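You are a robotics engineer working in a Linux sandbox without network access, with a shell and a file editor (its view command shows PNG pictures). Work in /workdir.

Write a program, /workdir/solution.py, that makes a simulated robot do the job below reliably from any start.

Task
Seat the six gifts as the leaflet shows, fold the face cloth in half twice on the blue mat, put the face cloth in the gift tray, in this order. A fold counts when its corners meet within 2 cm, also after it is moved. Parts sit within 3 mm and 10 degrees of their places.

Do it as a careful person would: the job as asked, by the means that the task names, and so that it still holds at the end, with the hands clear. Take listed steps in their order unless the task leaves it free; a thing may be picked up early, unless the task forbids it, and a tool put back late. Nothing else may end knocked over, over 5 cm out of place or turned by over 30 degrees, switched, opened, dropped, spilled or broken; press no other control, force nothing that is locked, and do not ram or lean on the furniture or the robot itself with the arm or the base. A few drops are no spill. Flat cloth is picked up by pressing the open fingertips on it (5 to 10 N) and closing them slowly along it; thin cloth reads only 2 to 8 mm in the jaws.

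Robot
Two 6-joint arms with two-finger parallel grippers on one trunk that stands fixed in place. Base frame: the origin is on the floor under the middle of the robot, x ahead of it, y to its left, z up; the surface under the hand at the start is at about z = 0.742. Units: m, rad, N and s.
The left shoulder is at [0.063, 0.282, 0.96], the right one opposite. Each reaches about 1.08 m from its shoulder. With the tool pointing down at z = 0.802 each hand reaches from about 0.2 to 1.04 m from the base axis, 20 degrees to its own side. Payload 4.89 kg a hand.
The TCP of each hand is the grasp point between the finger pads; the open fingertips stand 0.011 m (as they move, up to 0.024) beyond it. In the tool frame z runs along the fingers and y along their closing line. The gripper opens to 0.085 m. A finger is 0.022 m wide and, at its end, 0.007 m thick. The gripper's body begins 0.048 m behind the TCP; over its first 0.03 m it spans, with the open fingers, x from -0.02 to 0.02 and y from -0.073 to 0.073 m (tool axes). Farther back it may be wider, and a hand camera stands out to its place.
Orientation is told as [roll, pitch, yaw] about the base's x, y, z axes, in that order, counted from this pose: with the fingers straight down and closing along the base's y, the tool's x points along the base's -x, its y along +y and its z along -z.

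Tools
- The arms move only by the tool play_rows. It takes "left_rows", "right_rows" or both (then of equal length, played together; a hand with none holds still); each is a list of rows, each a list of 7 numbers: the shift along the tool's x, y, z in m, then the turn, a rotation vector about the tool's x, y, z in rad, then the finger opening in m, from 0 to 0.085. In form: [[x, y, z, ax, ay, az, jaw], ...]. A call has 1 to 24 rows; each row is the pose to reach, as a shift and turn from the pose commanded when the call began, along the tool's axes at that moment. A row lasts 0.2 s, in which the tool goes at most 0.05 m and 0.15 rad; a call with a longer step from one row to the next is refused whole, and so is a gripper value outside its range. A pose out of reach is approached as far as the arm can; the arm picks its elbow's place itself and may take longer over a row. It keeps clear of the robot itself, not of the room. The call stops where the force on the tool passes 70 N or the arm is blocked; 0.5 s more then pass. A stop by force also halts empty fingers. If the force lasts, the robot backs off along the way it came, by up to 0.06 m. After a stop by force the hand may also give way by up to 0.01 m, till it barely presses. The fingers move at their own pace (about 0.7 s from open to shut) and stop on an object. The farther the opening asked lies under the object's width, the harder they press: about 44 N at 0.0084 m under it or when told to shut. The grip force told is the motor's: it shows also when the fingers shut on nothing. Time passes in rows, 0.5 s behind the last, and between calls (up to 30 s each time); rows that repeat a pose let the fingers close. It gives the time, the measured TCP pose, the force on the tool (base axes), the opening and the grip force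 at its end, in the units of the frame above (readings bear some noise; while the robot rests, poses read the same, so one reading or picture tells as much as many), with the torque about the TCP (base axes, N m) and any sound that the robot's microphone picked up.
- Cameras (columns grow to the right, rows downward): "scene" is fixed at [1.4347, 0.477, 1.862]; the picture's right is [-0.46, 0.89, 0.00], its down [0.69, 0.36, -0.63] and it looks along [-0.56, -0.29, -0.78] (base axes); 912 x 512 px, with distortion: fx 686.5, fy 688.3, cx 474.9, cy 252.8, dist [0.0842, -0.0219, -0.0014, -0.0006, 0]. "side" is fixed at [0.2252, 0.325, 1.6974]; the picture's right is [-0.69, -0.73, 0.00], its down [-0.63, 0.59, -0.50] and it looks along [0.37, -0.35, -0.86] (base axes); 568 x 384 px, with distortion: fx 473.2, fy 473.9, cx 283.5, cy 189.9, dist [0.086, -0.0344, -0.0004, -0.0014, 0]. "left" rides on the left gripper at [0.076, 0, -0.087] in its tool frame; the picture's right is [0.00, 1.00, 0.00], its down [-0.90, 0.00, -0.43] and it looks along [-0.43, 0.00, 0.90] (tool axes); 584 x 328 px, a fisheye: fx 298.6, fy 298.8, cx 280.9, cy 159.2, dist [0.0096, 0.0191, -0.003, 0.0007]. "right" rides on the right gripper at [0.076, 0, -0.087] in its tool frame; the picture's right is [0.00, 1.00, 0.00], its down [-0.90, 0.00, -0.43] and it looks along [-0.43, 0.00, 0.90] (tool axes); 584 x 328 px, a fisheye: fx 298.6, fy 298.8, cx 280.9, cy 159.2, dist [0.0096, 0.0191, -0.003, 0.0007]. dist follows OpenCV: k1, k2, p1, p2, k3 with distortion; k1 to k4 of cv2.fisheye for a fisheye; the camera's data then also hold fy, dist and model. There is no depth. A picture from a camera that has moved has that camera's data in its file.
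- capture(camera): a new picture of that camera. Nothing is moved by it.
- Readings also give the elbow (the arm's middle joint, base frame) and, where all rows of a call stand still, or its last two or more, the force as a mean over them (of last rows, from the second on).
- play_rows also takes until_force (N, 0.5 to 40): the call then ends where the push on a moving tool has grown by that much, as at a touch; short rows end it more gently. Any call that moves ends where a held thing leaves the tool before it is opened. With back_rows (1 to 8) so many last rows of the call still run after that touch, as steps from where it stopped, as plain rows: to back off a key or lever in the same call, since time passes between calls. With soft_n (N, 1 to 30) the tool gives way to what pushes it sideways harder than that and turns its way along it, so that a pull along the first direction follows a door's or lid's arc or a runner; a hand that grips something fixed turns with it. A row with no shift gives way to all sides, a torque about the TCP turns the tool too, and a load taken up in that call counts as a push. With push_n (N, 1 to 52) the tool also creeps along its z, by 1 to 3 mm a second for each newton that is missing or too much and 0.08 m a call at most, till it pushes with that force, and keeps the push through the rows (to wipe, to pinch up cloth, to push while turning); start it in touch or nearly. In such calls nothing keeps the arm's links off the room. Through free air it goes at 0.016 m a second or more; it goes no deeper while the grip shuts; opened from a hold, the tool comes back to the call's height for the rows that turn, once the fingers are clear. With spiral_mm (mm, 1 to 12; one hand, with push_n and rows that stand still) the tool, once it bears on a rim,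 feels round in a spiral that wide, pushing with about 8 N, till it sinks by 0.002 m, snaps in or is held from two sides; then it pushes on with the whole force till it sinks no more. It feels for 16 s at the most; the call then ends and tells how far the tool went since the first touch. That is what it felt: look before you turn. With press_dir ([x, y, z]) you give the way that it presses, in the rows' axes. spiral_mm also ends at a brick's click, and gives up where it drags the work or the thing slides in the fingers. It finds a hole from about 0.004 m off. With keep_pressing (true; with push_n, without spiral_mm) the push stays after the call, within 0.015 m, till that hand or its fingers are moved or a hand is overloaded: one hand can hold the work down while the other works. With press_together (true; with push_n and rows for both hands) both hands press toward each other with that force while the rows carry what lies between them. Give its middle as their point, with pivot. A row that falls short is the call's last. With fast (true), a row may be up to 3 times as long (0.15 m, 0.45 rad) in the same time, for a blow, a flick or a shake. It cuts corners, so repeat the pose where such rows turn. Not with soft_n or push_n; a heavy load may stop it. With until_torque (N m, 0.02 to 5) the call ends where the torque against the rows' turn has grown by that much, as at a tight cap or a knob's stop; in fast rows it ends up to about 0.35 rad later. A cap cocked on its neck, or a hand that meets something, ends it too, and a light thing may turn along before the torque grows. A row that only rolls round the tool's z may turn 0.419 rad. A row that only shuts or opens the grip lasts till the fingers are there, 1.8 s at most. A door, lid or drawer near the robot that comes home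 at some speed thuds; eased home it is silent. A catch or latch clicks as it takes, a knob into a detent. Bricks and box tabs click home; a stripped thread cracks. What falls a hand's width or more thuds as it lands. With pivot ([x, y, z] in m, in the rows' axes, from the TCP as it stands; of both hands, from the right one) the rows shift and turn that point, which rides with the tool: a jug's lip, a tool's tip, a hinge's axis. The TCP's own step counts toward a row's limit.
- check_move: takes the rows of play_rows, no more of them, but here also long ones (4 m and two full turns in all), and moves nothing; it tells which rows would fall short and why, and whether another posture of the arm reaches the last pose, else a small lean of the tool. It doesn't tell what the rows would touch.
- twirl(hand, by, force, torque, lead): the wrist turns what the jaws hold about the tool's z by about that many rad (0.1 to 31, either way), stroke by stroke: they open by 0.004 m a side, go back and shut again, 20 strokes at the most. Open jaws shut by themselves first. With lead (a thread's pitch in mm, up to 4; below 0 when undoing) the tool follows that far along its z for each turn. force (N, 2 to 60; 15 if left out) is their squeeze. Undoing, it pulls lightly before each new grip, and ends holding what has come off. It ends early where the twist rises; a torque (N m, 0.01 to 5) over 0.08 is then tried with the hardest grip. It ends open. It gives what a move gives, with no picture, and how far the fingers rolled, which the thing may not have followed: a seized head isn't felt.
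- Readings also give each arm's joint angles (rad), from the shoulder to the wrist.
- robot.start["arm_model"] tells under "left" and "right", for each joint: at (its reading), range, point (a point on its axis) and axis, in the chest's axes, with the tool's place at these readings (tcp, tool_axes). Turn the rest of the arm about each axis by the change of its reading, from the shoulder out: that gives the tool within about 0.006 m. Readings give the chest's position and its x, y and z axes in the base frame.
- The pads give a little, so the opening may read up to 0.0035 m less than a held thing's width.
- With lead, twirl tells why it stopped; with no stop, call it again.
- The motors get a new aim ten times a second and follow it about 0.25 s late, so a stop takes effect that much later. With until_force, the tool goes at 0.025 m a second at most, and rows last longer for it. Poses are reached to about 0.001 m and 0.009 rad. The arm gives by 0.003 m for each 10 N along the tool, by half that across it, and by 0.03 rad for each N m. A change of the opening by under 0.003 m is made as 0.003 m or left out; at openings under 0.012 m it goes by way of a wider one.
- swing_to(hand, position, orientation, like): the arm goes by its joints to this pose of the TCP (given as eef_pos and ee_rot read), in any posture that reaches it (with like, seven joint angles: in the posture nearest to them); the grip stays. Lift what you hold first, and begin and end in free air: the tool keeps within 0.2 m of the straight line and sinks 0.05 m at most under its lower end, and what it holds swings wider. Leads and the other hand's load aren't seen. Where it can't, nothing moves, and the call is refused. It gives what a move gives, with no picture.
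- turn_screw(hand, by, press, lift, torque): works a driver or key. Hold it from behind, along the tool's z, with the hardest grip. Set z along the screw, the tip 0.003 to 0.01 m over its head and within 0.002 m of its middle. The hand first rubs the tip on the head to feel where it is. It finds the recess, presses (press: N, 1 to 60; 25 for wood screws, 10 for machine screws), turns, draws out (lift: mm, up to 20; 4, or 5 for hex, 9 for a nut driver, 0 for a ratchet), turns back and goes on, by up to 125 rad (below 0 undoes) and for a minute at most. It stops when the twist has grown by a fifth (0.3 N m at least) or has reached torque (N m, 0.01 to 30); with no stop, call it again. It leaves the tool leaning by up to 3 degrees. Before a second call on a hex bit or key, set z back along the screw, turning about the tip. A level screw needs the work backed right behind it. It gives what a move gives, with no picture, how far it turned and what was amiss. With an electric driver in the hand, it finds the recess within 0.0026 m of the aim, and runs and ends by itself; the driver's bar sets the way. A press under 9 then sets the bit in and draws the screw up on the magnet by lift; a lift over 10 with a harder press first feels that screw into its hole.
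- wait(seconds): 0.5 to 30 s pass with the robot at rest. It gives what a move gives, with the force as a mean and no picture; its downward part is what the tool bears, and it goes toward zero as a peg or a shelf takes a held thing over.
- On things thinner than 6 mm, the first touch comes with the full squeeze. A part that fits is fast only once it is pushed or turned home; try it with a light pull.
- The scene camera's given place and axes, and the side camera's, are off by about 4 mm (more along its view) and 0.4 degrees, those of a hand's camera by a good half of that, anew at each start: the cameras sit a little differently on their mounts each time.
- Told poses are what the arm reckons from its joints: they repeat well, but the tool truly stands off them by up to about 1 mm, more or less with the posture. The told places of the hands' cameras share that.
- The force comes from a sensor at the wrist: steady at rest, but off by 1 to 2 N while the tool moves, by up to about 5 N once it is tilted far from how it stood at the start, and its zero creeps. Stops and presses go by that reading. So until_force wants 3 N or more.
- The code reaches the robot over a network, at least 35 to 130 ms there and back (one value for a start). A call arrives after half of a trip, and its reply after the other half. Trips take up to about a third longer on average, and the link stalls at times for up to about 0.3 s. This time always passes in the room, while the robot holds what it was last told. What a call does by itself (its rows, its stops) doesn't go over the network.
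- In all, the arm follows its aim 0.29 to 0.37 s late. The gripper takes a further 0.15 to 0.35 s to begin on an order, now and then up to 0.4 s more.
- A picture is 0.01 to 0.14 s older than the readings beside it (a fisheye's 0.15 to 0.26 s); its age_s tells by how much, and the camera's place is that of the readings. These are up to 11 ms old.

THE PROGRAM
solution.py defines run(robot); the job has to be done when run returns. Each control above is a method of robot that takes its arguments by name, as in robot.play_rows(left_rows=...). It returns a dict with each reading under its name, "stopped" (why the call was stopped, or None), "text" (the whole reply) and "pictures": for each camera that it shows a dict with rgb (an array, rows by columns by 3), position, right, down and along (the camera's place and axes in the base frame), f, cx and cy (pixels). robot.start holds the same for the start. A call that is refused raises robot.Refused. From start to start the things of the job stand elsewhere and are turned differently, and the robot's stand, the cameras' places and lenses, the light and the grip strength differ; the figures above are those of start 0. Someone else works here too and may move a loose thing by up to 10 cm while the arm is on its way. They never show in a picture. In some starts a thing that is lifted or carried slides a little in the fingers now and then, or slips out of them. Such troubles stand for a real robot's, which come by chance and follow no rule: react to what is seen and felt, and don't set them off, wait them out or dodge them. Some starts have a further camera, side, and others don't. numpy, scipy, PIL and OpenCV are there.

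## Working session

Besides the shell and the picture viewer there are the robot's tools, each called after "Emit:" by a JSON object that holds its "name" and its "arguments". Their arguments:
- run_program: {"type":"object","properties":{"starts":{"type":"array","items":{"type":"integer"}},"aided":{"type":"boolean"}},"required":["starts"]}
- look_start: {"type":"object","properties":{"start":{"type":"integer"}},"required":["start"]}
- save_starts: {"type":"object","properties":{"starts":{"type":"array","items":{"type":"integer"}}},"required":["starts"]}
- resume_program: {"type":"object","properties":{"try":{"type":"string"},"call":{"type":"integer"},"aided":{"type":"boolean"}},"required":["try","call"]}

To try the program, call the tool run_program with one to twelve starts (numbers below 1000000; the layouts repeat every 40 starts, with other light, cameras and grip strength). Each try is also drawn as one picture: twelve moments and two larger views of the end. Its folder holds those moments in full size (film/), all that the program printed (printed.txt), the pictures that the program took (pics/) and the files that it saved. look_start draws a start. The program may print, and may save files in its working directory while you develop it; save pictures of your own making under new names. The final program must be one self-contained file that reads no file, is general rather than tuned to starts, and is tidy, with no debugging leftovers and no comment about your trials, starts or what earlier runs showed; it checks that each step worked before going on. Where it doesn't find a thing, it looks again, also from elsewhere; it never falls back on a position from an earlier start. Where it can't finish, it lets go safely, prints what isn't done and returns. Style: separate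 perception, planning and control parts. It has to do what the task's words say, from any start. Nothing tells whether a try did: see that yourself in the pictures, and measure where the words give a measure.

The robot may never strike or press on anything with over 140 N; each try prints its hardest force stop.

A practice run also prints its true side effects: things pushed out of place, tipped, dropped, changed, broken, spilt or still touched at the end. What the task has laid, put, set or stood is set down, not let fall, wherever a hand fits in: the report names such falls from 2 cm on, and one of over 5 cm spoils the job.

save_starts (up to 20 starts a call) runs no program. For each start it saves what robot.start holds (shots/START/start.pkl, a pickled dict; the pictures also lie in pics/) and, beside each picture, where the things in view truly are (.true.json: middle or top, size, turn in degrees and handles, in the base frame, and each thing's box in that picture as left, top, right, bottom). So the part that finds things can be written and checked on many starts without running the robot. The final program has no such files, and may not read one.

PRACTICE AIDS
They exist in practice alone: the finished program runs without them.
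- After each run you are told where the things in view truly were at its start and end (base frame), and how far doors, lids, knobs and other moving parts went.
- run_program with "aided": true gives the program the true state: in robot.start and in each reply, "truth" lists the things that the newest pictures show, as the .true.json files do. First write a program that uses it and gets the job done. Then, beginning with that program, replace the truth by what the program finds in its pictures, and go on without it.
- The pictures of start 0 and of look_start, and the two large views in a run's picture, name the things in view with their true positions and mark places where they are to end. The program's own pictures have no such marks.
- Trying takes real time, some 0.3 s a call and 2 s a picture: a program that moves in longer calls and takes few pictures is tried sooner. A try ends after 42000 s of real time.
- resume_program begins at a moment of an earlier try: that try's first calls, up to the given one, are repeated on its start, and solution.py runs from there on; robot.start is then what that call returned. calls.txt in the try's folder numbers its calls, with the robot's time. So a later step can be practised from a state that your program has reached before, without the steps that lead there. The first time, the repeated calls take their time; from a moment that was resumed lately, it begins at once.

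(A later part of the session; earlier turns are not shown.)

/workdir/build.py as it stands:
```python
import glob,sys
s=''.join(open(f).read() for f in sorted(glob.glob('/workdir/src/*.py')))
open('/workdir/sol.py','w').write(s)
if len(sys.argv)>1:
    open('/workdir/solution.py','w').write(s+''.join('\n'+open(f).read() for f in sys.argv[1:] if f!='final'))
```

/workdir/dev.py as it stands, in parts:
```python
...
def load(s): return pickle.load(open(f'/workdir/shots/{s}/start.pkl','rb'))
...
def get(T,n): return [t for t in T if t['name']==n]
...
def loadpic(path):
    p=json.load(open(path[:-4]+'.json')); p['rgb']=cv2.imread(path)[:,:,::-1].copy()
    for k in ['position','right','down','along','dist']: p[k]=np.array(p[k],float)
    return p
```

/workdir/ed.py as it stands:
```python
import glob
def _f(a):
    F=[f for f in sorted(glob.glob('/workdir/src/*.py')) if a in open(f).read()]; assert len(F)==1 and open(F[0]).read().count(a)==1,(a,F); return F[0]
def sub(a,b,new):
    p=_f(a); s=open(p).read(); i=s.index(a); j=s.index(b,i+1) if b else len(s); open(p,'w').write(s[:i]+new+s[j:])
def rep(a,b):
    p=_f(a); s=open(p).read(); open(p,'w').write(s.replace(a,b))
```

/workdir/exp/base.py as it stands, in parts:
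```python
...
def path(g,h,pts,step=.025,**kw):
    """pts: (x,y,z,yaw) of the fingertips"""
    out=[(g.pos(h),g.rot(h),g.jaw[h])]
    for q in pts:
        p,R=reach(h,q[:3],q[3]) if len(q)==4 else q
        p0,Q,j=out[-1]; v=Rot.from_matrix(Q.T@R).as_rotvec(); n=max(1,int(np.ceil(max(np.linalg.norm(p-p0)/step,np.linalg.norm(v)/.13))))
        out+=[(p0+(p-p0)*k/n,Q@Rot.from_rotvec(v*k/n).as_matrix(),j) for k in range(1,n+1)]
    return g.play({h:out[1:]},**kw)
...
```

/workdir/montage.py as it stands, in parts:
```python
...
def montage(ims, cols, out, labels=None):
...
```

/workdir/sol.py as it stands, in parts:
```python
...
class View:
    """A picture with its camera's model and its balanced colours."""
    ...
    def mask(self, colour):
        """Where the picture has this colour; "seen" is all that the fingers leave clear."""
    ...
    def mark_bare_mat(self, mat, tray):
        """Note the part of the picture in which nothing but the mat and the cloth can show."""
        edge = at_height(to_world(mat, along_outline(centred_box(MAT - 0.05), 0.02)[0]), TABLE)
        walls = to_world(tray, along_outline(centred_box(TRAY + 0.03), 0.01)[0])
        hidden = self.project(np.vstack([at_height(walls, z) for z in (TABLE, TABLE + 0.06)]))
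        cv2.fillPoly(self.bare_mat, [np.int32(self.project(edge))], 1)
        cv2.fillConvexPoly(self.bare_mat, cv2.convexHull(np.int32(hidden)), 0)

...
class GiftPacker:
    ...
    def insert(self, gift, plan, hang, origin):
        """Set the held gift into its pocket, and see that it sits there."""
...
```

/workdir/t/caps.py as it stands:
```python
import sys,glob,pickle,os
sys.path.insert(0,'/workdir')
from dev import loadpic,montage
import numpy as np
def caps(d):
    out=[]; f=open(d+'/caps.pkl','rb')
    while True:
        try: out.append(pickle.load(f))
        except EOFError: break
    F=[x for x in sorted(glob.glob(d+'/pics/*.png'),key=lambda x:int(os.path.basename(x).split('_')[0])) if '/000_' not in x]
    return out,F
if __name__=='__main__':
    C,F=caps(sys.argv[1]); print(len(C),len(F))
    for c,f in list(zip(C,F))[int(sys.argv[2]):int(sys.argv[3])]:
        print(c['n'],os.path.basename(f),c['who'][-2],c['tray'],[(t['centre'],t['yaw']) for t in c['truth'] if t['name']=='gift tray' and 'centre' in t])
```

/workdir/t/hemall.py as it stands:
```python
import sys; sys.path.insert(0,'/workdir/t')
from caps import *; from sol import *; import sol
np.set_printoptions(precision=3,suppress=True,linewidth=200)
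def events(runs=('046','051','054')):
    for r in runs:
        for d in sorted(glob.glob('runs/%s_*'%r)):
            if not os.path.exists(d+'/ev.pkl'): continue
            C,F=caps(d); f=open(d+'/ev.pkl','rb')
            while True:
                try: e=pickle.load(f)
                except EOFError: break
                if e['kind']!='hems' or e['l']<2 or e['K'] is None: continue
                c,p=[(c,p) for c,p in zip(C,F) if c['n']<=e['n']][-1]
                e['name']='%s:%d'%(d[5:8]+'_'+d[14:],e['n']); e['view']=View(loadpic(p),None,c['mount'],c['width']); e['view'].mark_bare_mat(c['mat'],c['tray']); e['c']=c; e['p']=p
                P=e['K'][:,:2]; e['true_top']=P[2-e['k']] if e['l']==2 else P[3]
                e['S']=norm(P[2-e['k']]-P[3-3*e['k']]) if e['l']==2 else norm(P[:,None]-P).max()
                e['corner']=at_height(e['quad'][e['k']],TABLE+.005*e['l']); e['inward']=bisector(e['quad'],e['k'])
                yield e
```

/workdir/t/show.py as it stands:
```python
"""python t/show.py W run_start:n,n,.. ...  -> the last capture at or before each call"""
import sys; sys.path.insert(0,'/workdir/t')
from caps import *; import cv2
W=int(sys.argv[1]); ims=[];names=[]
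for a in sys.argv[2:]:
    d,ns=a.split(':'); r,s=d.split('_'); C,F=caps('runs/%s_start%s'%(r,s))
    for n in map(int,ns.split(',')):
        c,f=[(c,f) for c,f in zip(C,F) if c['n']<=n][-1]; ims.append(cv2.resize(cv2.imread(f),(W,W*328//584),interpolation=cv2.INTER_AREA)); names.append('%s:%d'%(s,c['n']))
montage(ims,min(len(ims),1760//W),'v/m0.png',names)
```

View /workdir/v/m0.png

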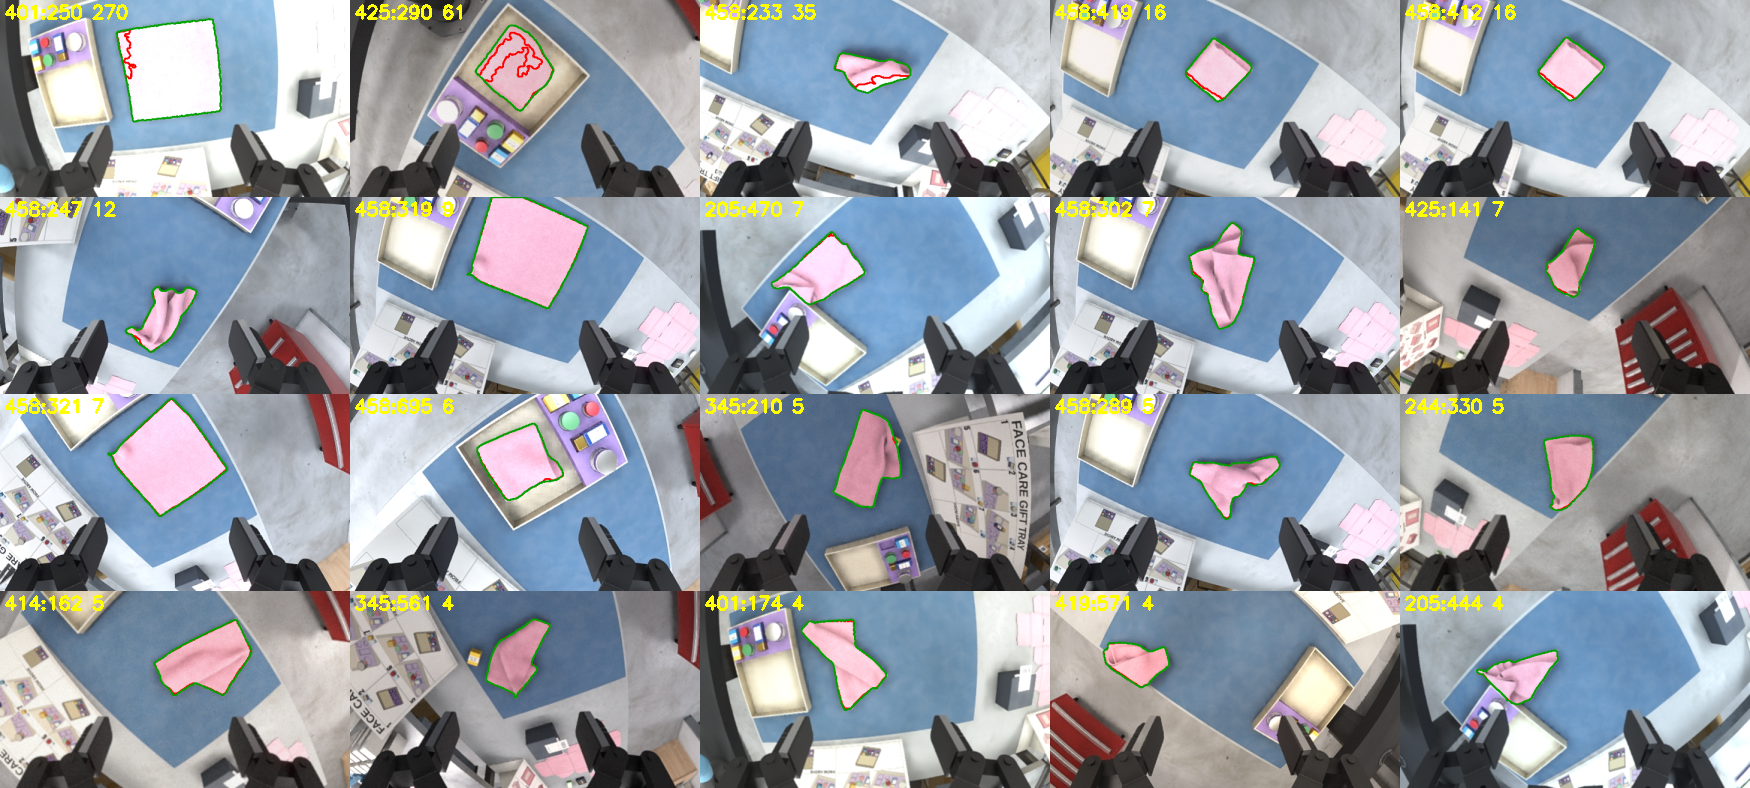

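```bash
cd /workdir && python t/show.py 520 060_426:263,270,343,348,356,359; sed -n 1,150p src/20_see.py
```

```text
# ======================================================================================
# Perception
# ======================================================================================

# Chroma is (log red/green, log blue/green). Pictures are balanced so that the mat has this one.
MAT_CHROMA = np.array([-0.23, 0.19])

# Each colour: hue and its tolerance in degrees, least and most saturation, least and most
# log brightness over the mat's.
COLOURS = {
    "mat": (140, 25, 0.16, 0.45, -0.9, 0.4),
    "purple": (62, 22, 0.22, 0.9, -1.0, 1.0),
    "cream": (290, 45, 0.07, 0.35, -0.1, 2.0),
    "pink": (12, 24, 0.17, 0.75, -1.0, 2.0),
    "white": (0, 180, -1.0, 0.18, -0.1, 2.0),
    "silver": (0, 180, -1.0, 0.18, -0.3, 2.0),
    "green": (218, 28, 0.2, 3.0, -0.8, 2.0),
    "red": (4, 22, 0.5, 3.0, -1.0, 2.0),
    "yellow": (285, 25, 0.3, 3.0, -1.0, 2.0),
    "azure": (155, 18, 0.46, 3.0, -0.8, 2.0),
    "navy": (113, 25, 0.14, 3.0, -1.8, 0.6),
    "mint": (228, 28, 0.09, 0.36, -0.5, 2.0),
    "deep green": (222, 28, 0.36, 3.0, -1.5, 2.0),
    "metal": (0, 180, -1.0, 3.0, -3.0, 0.35),
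}

# Mixes of red, green and blue that are higher on a colour than on what may lie around it.
CONTRASTS = {
    "purple": (0, -1, 1), "silver": (0, 1, -1), "white": (0.25, 0, 0.25), "green": (-0.5, 1, -0.5),
    "red": (0.5, -0.5, 0), "yellow": (0.25, 0.25, -0.5), "azure": (-0.7, 0.2, 0.5),
    "cream": (0.6, 0, -0.25),
}


class View:
    """A picture with its camera's model and its balanced colours."""

    def __init__(self, picture, balance=None, mount=None, opening=None):
        self.picture = picture
        self.origin = np.array(picture["position"], float)
        self.axes = np.array([picture[k] for k in ("right", "down", "along")], float)
        self.mount = np.zeros(6) if mount is None else mount
        self.rgb = np.asarray(picture["rgb"], np.float32)
        logs = np.log(cv2.GaussianBlur(self.rgb, (0, 0), 0.7) + 4)
        tone = np.dstack([logs[..., 0] - logs[..., 1], logs[..., 2] - logs[..., 1], logs.mean(-1)])
        self.balance = self._balance(tone, balance)
        self.tone = (tone - self.balance).astype(np.float32)
        self.clear = np.ones(tone.shape[:2], np.float32)
        self.bare_mat = np.zeros(tone.shape[:2], np.uint8)
        if opening is not None:
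            self._hide_fingers(opening)
        self._masks = {}

    @staticmethod
    def _cast(pixels):
        """The balance with which most of a picture is grey and, if it shows, much of it is the mat."""
        bins = np.arange(-1, 1, 0.02)
        grey, mat = (ndimage.gaussian_filter(np.histogram2d(*(pixels[:, :2] - chroma).T, bins)[0], 2)
                     for chroma in (0, MAT_CHROMA))
        cell = np.unravel_index(np.argmax(grey * (mat + 0.002 * mat.max())), grey.shape)
        return np.array([*bins[list(cell)] + 0.01, 4.65])

    def _balance(self, tone, earlier):
        pixels = tone[::3, ::3].reshape(-1, 3)
        guess = self._cast(pixels) if earlier is None else earlier
        centre = guess[:2] + MAT_CHROMA
        for radius in (0.13, 0.1, 0.08):
            near = pixels[norm(pixels[:, :2] - centre[:2]) < radius]
            if len(near) < 0.02 * len(pixels):
                return guess
            centre = np.median(near, 0)
        return centre - [*MAT_CHROMA, 0.0]

    def _hide_fingers(self, opening):
        tool = self.axes.T @ CAMERA_AXES
        half, tip = opening / 2, finger_reach(opening)
        pad = [(x, y, z) for x in (-0.0125, 0.013) for y, z in (
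            (half - 0.001, tip + 0.002), (half + 0.01, tip + 0.002), (half + 0.016, -0.02),
            (half - 0.001, -0.02))]
        link = [(x, y, z) for x in (-0.014, 0.016) for y, z in (
            (half, tip - 0.04), (half + 0.022, tip - 0.04), (0.072, -0.06), (0.012, -0.06))]
        for part, side in itertools.product((pad, link), (1, -1)):
            corners = self.origin + (np.array(part) * [1, side, 1] - CAMERA_PLACE) @ tool.T
            hull = cv2.convexHull(self.project(corners).astype(np.int32))
            cv2.fillConvexPoly(self.clear, hull, 0.0)

    def project(self, points, mount=None):
        """The pixels at which points of the base frame appear."""
        mount = self.mount if mount is None else mount
        seen = (np.asarray(points, float) - self.origin) @ self.axes.T - mount[:3]
        x, y, z = np.moveaxis(seen + np.cross(seen, mount[3:]), -1, 0)
        lens = self.picture
        k = list(lens.get("dist", ())) + [0.0] * 5
        if lens.get("model") == "fisheye":
            off_axis = np.maximum(np.hypot(x, y), 1e-9)
            angle = np.minimum(np.arctan2(off_axis, z), 1.6)
            t = angle ** 2
            scale = angle * (1 + t * (k[0] + t * (k[1] + t * (k[2] + t * k[3])))) / off_axis
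            u, v = x * scale, y * scale
        else:
            a, b = np.clip(np.stack([x, y]) / np.maximum(z, 1e-3), -3, 3)
            t = np.minimum(a * a + b * b, 2.0)
            scale = 1 + t * (k[0] + t * (k[1] + t * k[4]))
            u = a * scale + 2 * k[2] * a * b + k[3] * (t + 2 * a * a)
            v = b * scale + 2 * k[3] * a * b + k[2] * (t + 2 * b * b)
        return np.stack([lens["f"] * u + lens["cx"], lens.get("fy", lens["f"]) * v + lens["cy"]], -1)

    def mask(self, colour):
        """Where the picture has this colour; "seen" is all that the fingers leave clear."""
        if colour == "seen":
            return self.clear
        if colour not in self._masks:
            hue, spread, pale, vivid, dark, bright = COLOURS[colour]
            u, v, level = np.moveaxis(self.tone, -1, 0)
            strength = np.hypot(u, v)
            match = ((np.abs(wrap(np.arctan2(v, u) - np.radians(hue))) <= np.radians(spread))
                     & (strength > pale) & (strength < vivid) & (level > dark) & (level < bright))
            self._masks[colour] = self.clear * (match | self._bleached() if colour == "pink" else match)
        return self._masks[colour]

    def _bleached(self):
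        """Where glare has paled the cloth: it still has a tinge, or it lies where only the mat could be."""
        (u, v, level), (red, green, _) = np.moveaxis(self.tone, -1, 0), np.moveaxis(self.rgb, -1, 0)
        pale = (level > 0.2) & (u > np.maximum(ndimage.maximum_filter(u, 7) - 0.17, -0.08))
        tinged = pale & (u > 0.1) & (v > 0.02) & (v < 0.8 * u) | (red > 243) & (u > 0.02) & (v > 0.04)
        return tinged & (green < 247) | pale & (self.bare_mat > 0)

    def mark_bare_mat(self, mat, tray):
        """Note the part of the picture in which nothing but the mat and the cloth can show."""
        edge = at_height(to_world(mat, along_outline(centred_box(MAT - 0.05), 0.02)[0]), TABLE)
        walls = to_world(tray, along_outline(centred_box(TRAY + 0.03), 0.01)[0])
        hidden = self.project(np.vstack([at_height(walls, z) for z in (TABLE, TABLE + 0.06)]))
        cv2.fillPoly(self.bare_mat, [np.int32(self.project(edge))], 1)
        cv2.fillConvexPoly(self.bare_mat, cv2.convexHull(np.int32(hidden)), 0)

    def shade(self):
        return np.log(self.rgb @ np.float32([0.25, 0.6, 0.15]) + 4)

    def contrast(self, colour):
        red, blue, level = self.balance
        gains = np.exp((red + blue) / 3 - level - np.array([red, 0.0, blue]))
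        return self.rgb @ np.float32(gains * CONTRASTS[colour])


def sample(image, pixels):
    pixels = pixels.astype(np.float32)
    return cv2.remap(image, pixels[..., 0], pixels[..., 1], cv2.INTER_LINEAR)


class Chart:
```

View /workdir/v/m0.png

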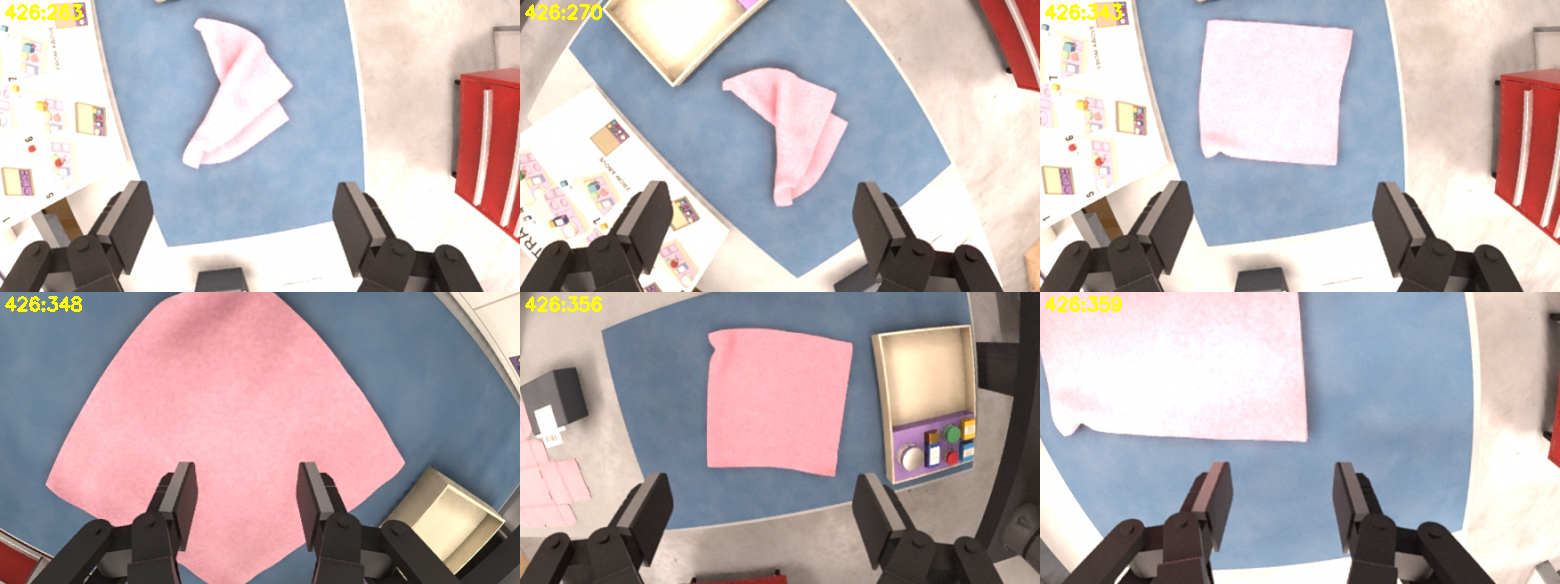

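```bash
cd /workdir && cat t/pk4.py | head -50; cat > t/pk5.py <<'EOF'
import sys; sys.path.insert(0,'/workdir/t')
from caps import *; from sol import *
C,F=caps('runs/060_start426'); bal={}; ims=[];names=[]
for c,f in zip(C,F):
    v=View(loadpic(f[:-4]) if 0 else loadpic(f),bal.get(c['cam']),c['mount'],c['width']); bal[c['cam']]=v.balance
    if c['n'] in (263,270,343,359):
        v.mark_bare_mat(c['mat'],c['tray']); m=v.mask('pink'); hot=(v.rgb[...,0]>243)&(v.bare_mat>0)
        print(c['n'],v.balance,np.percentile(v.tone[hot],[5,50,95],axis=0).round(2).tolist())
        ims.append(np.uint8(np.dstack([m*255,v.bare_mat*100,v.rgb[...,0]]))); names.append(str(c['n']))
montage(ims,2,'v/m0.png',names)
EOF
python t/pk5.py
```

```text
import sys; sys.path.insert(0,'/workdir/t')
from hemall import *; import sol_old
E=[]
for e in events(('057','058','059')):
    c=e['c']; o=sol_old.View(loadpic(e['p']),None,c['mount'],c['width'])
    a,b=measure_corner(e['view'],e['corner'],e['inward']),sol_old.measure_corner(o,e['corner'],e['inward'])
    r=[norm(h.top-e['true_top'])*1e3 if h else np.nan for h in (a,b)]; E.append(r)
    if not abs(r[0]-r[1])<1.5 or r[0]>4 or norm(a.outer-b.outer)>.002 or len(a.jutting)!=len(b.jutting) and e['l']==5: print(e['name'],e['l'],np.round(r,1),a and b and (norm(a.outer-b.outer)*1e3).round(1))
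print(len(E),np.nanmean(E,0))
263 [ 0.1008 -0.0632  5.2391] [[-0.1, 0.06, 0.22], [-0.09, 0.07, 0.31], [0.03, 0.1, 0.32]]
270 [ 0.1    -0.0618  5.1284] [[-0.02, 0.08, 0.25], [0.02, 0.09, 0.35], [0.16, 0.1, 0.38]]
343 [ 0.1046 -0.0629  5.1802] [[-0.1, 0.07, 0.33], [-0.07, 0.09, 0.36], [-0.03, 0.1, 0.37]]
359 [ 0.0926 -0.0566  5.1613] [[-0.09, 0.06, 0.31], [-0.05, 0.08, 0.37], [0.04, 0.09, 0.39]]
```

```bash
cd /workdir && python build.py && cp sol.py sol_old.py && python - <<'EOF'
from ed import *
sub("        pale = (level > 0.2) & (u > np.maximum(","        return tinged",'''        glaring = red > 243
        pale = (glaring | (level > 0.2) & (u > -0.08)) & (u > ndimage.maximum_filter(u, 7) - 0.17)
        tinged = pale & (u > 0.1) & (v > 0.02) & (v < 0.8 * u) | glaring & (u > 0.02) & (v > 0.04)
''')
EOF
python build.py; python t/pk5.py; cat t/pk3.py
```

```text
263 [ 0.1008 -0.0632  5.2391] [[-0.1, 0.06, 0.22], [-0.09, 0.07, 0.31], [0.03, 0.1, 0.32]]
270 [ 0.1    -0.0618  5.1284] [[-0.02, 0.08, 0.25], [0.02, 0.09, 0.35], [0.16, 0.1, 0.38]]
343 [ 0.1046 -0.0629  5.1802] [[-0.1, 0.07, 0.33], [-0.07, 0.09, 0.36], [-0.03, 0.1, 0.37]]
359 [ 0.0926 -0.0566  5.1613] [[-0.09, 0.06, 0.31], [-0.05, 0.08, 0.37], [0.04, 0.09, 0.39]]
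import sys; sys.path.insert(0,'/workdir/t')
from caps import *; from sol import *; import sol_old; from multiprocessing import Pool
def views(c,p):
    P=loadpic(p); v=View(P,None,c.get('mount'),c['width']); v.mark_bare_mat(c['mat'],c['tray']); return v,sol_old.View(P,None,c.get('mount'),c['width'])
def one(d):
    try: C,F=caps(d)
    except Exception: return []
    out=[]
    for c,p in zip(C,F) if len(C)==len(F) else ():
        if 'find_cloth' not in c.get('who',()) or c['cam'] not in HANDS: continue
        v,o=views(c,p); a,b=(cloth_outline(x,c['mat'])[0] for x in (v,o))
        if a is None or b is None:
            if a is not b: out.append((1,0,p,c))
            continue
        D=norm(a[::2,None]-b[::2]); out.append((max(D.min(0).max(),D.min(1).max()),(area(a)-area(b))/len(a)*1e6,p,c))
    return out
if __name__=='__main__':
    with Pool(2) as P: R=sum(P.map(one,sorted(glob.glob('runs/0[45]*_*'))),[])
    R.sort(key=lambda r:-r[0]); print(len(R),np.percentile([r[0]*1e3 for r in R],(50,90,97,99)),np.percentile([r[1] for r in R],(50,90,97,99))); pickle.dump(R,open('v/pk3.pkl','wb'))
    ims=[];names=[]
    for h,_,p,c in R[:20]:
        v,o=views(c,p); im=np.uint8(v.rgb[...,::-1]).copy()
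        for x,col in ((o,(0,0,255)),(v,(0,160,0))):
            a=cloth_outline(x,c['mat'])[0]
            if a is not None: cv2.polylines(im,[np.int32(v.project(at_height(a,TABLE+.004)))],True,col,2)
        ims.append(cv2.resize(im,(350,197),interpolation=cv2.INTER_AREA)); names.append(p[14:17]+':'+p[23:26]+' %.0f'%(h*1e3))
    montage(ims,5,'v/m0.png',names)
```

View /workdir/v/m0.png

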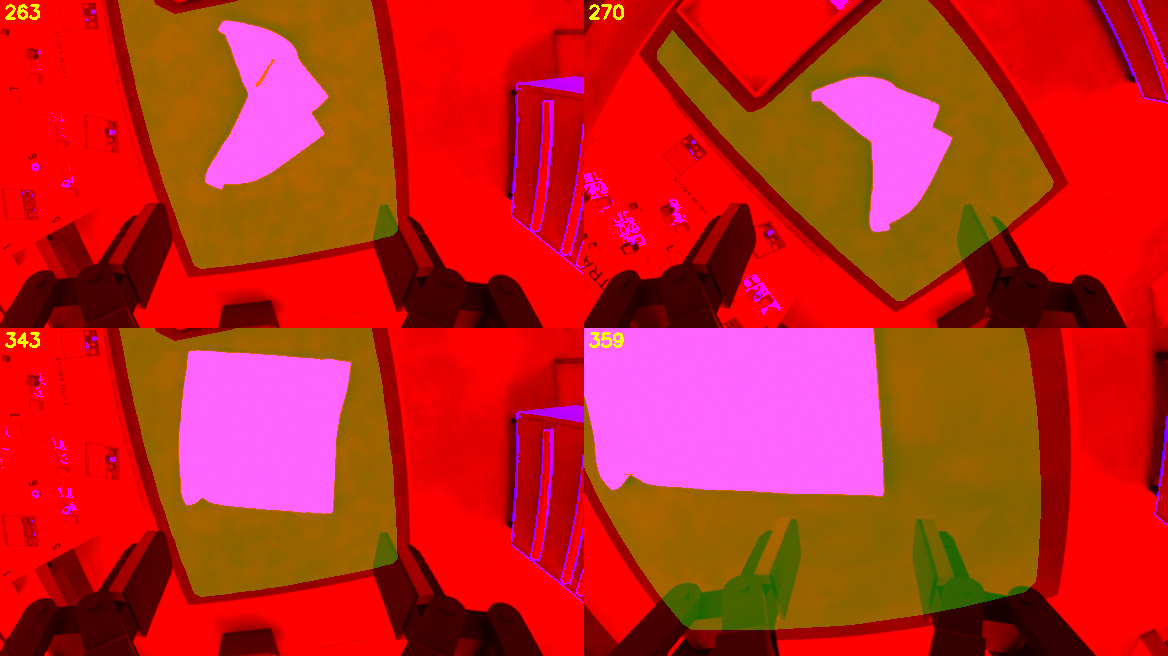

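```bash
cd /workdir && python - <<'EOF'
from ed import *
sub("        glaring = red > 243","    def mark_bare_mat",'''        pale, glaring = (level > 0.2) & (u > np.maximum(ndimage.maximum_filter(u, 7) - 0.17, -0.08)), red > 243
        tinged = pale & (u > 0.1) & (v > 0.02) & (v < 0.8 * u) | glaring & (u > 0.02) & (v > 0.04)
        return tinged & (green < 247) | (pale | glaring) & (self.bare_mat > 0)

''')
EOF
python build.py exp/dbg.py; sed -i "s#runs/0\[45\]\*_\*#runs/0[56][0789]_*#" t/pk3.py; time python t/pk3.py; python -c "
import pickle
R=pickle.load(open('/workdir/v/pk3.pkl','rb'))
for r in R[:8]: print(round(r[0]*1e3),round(r[1],1),r[2])"
```

```text
928 [ 1.0547  2.1128  3.1642 73.4257] [0.0168 0.2947 0.7076 8.6096]
1000 0 runs/060_start426/pics/394_left.png
1000 0 runs/060_start426/pics/436_left.png
286 60.6 runs/060_start426/pics/419_left.png
272 60.1 runs/060_start426/pics/377_left.png
270 61.2 runs/057_start401/pics/250_left.png
171 34.5 runs/060_start426/pics/309_left.png
157 43.4 runs/060_start426/pics/213_left.png
155 29.0 runs/060_start426/pics/172_left.png
real	2m5.888s
user	3m15.898s
sys	0m19.204s
```

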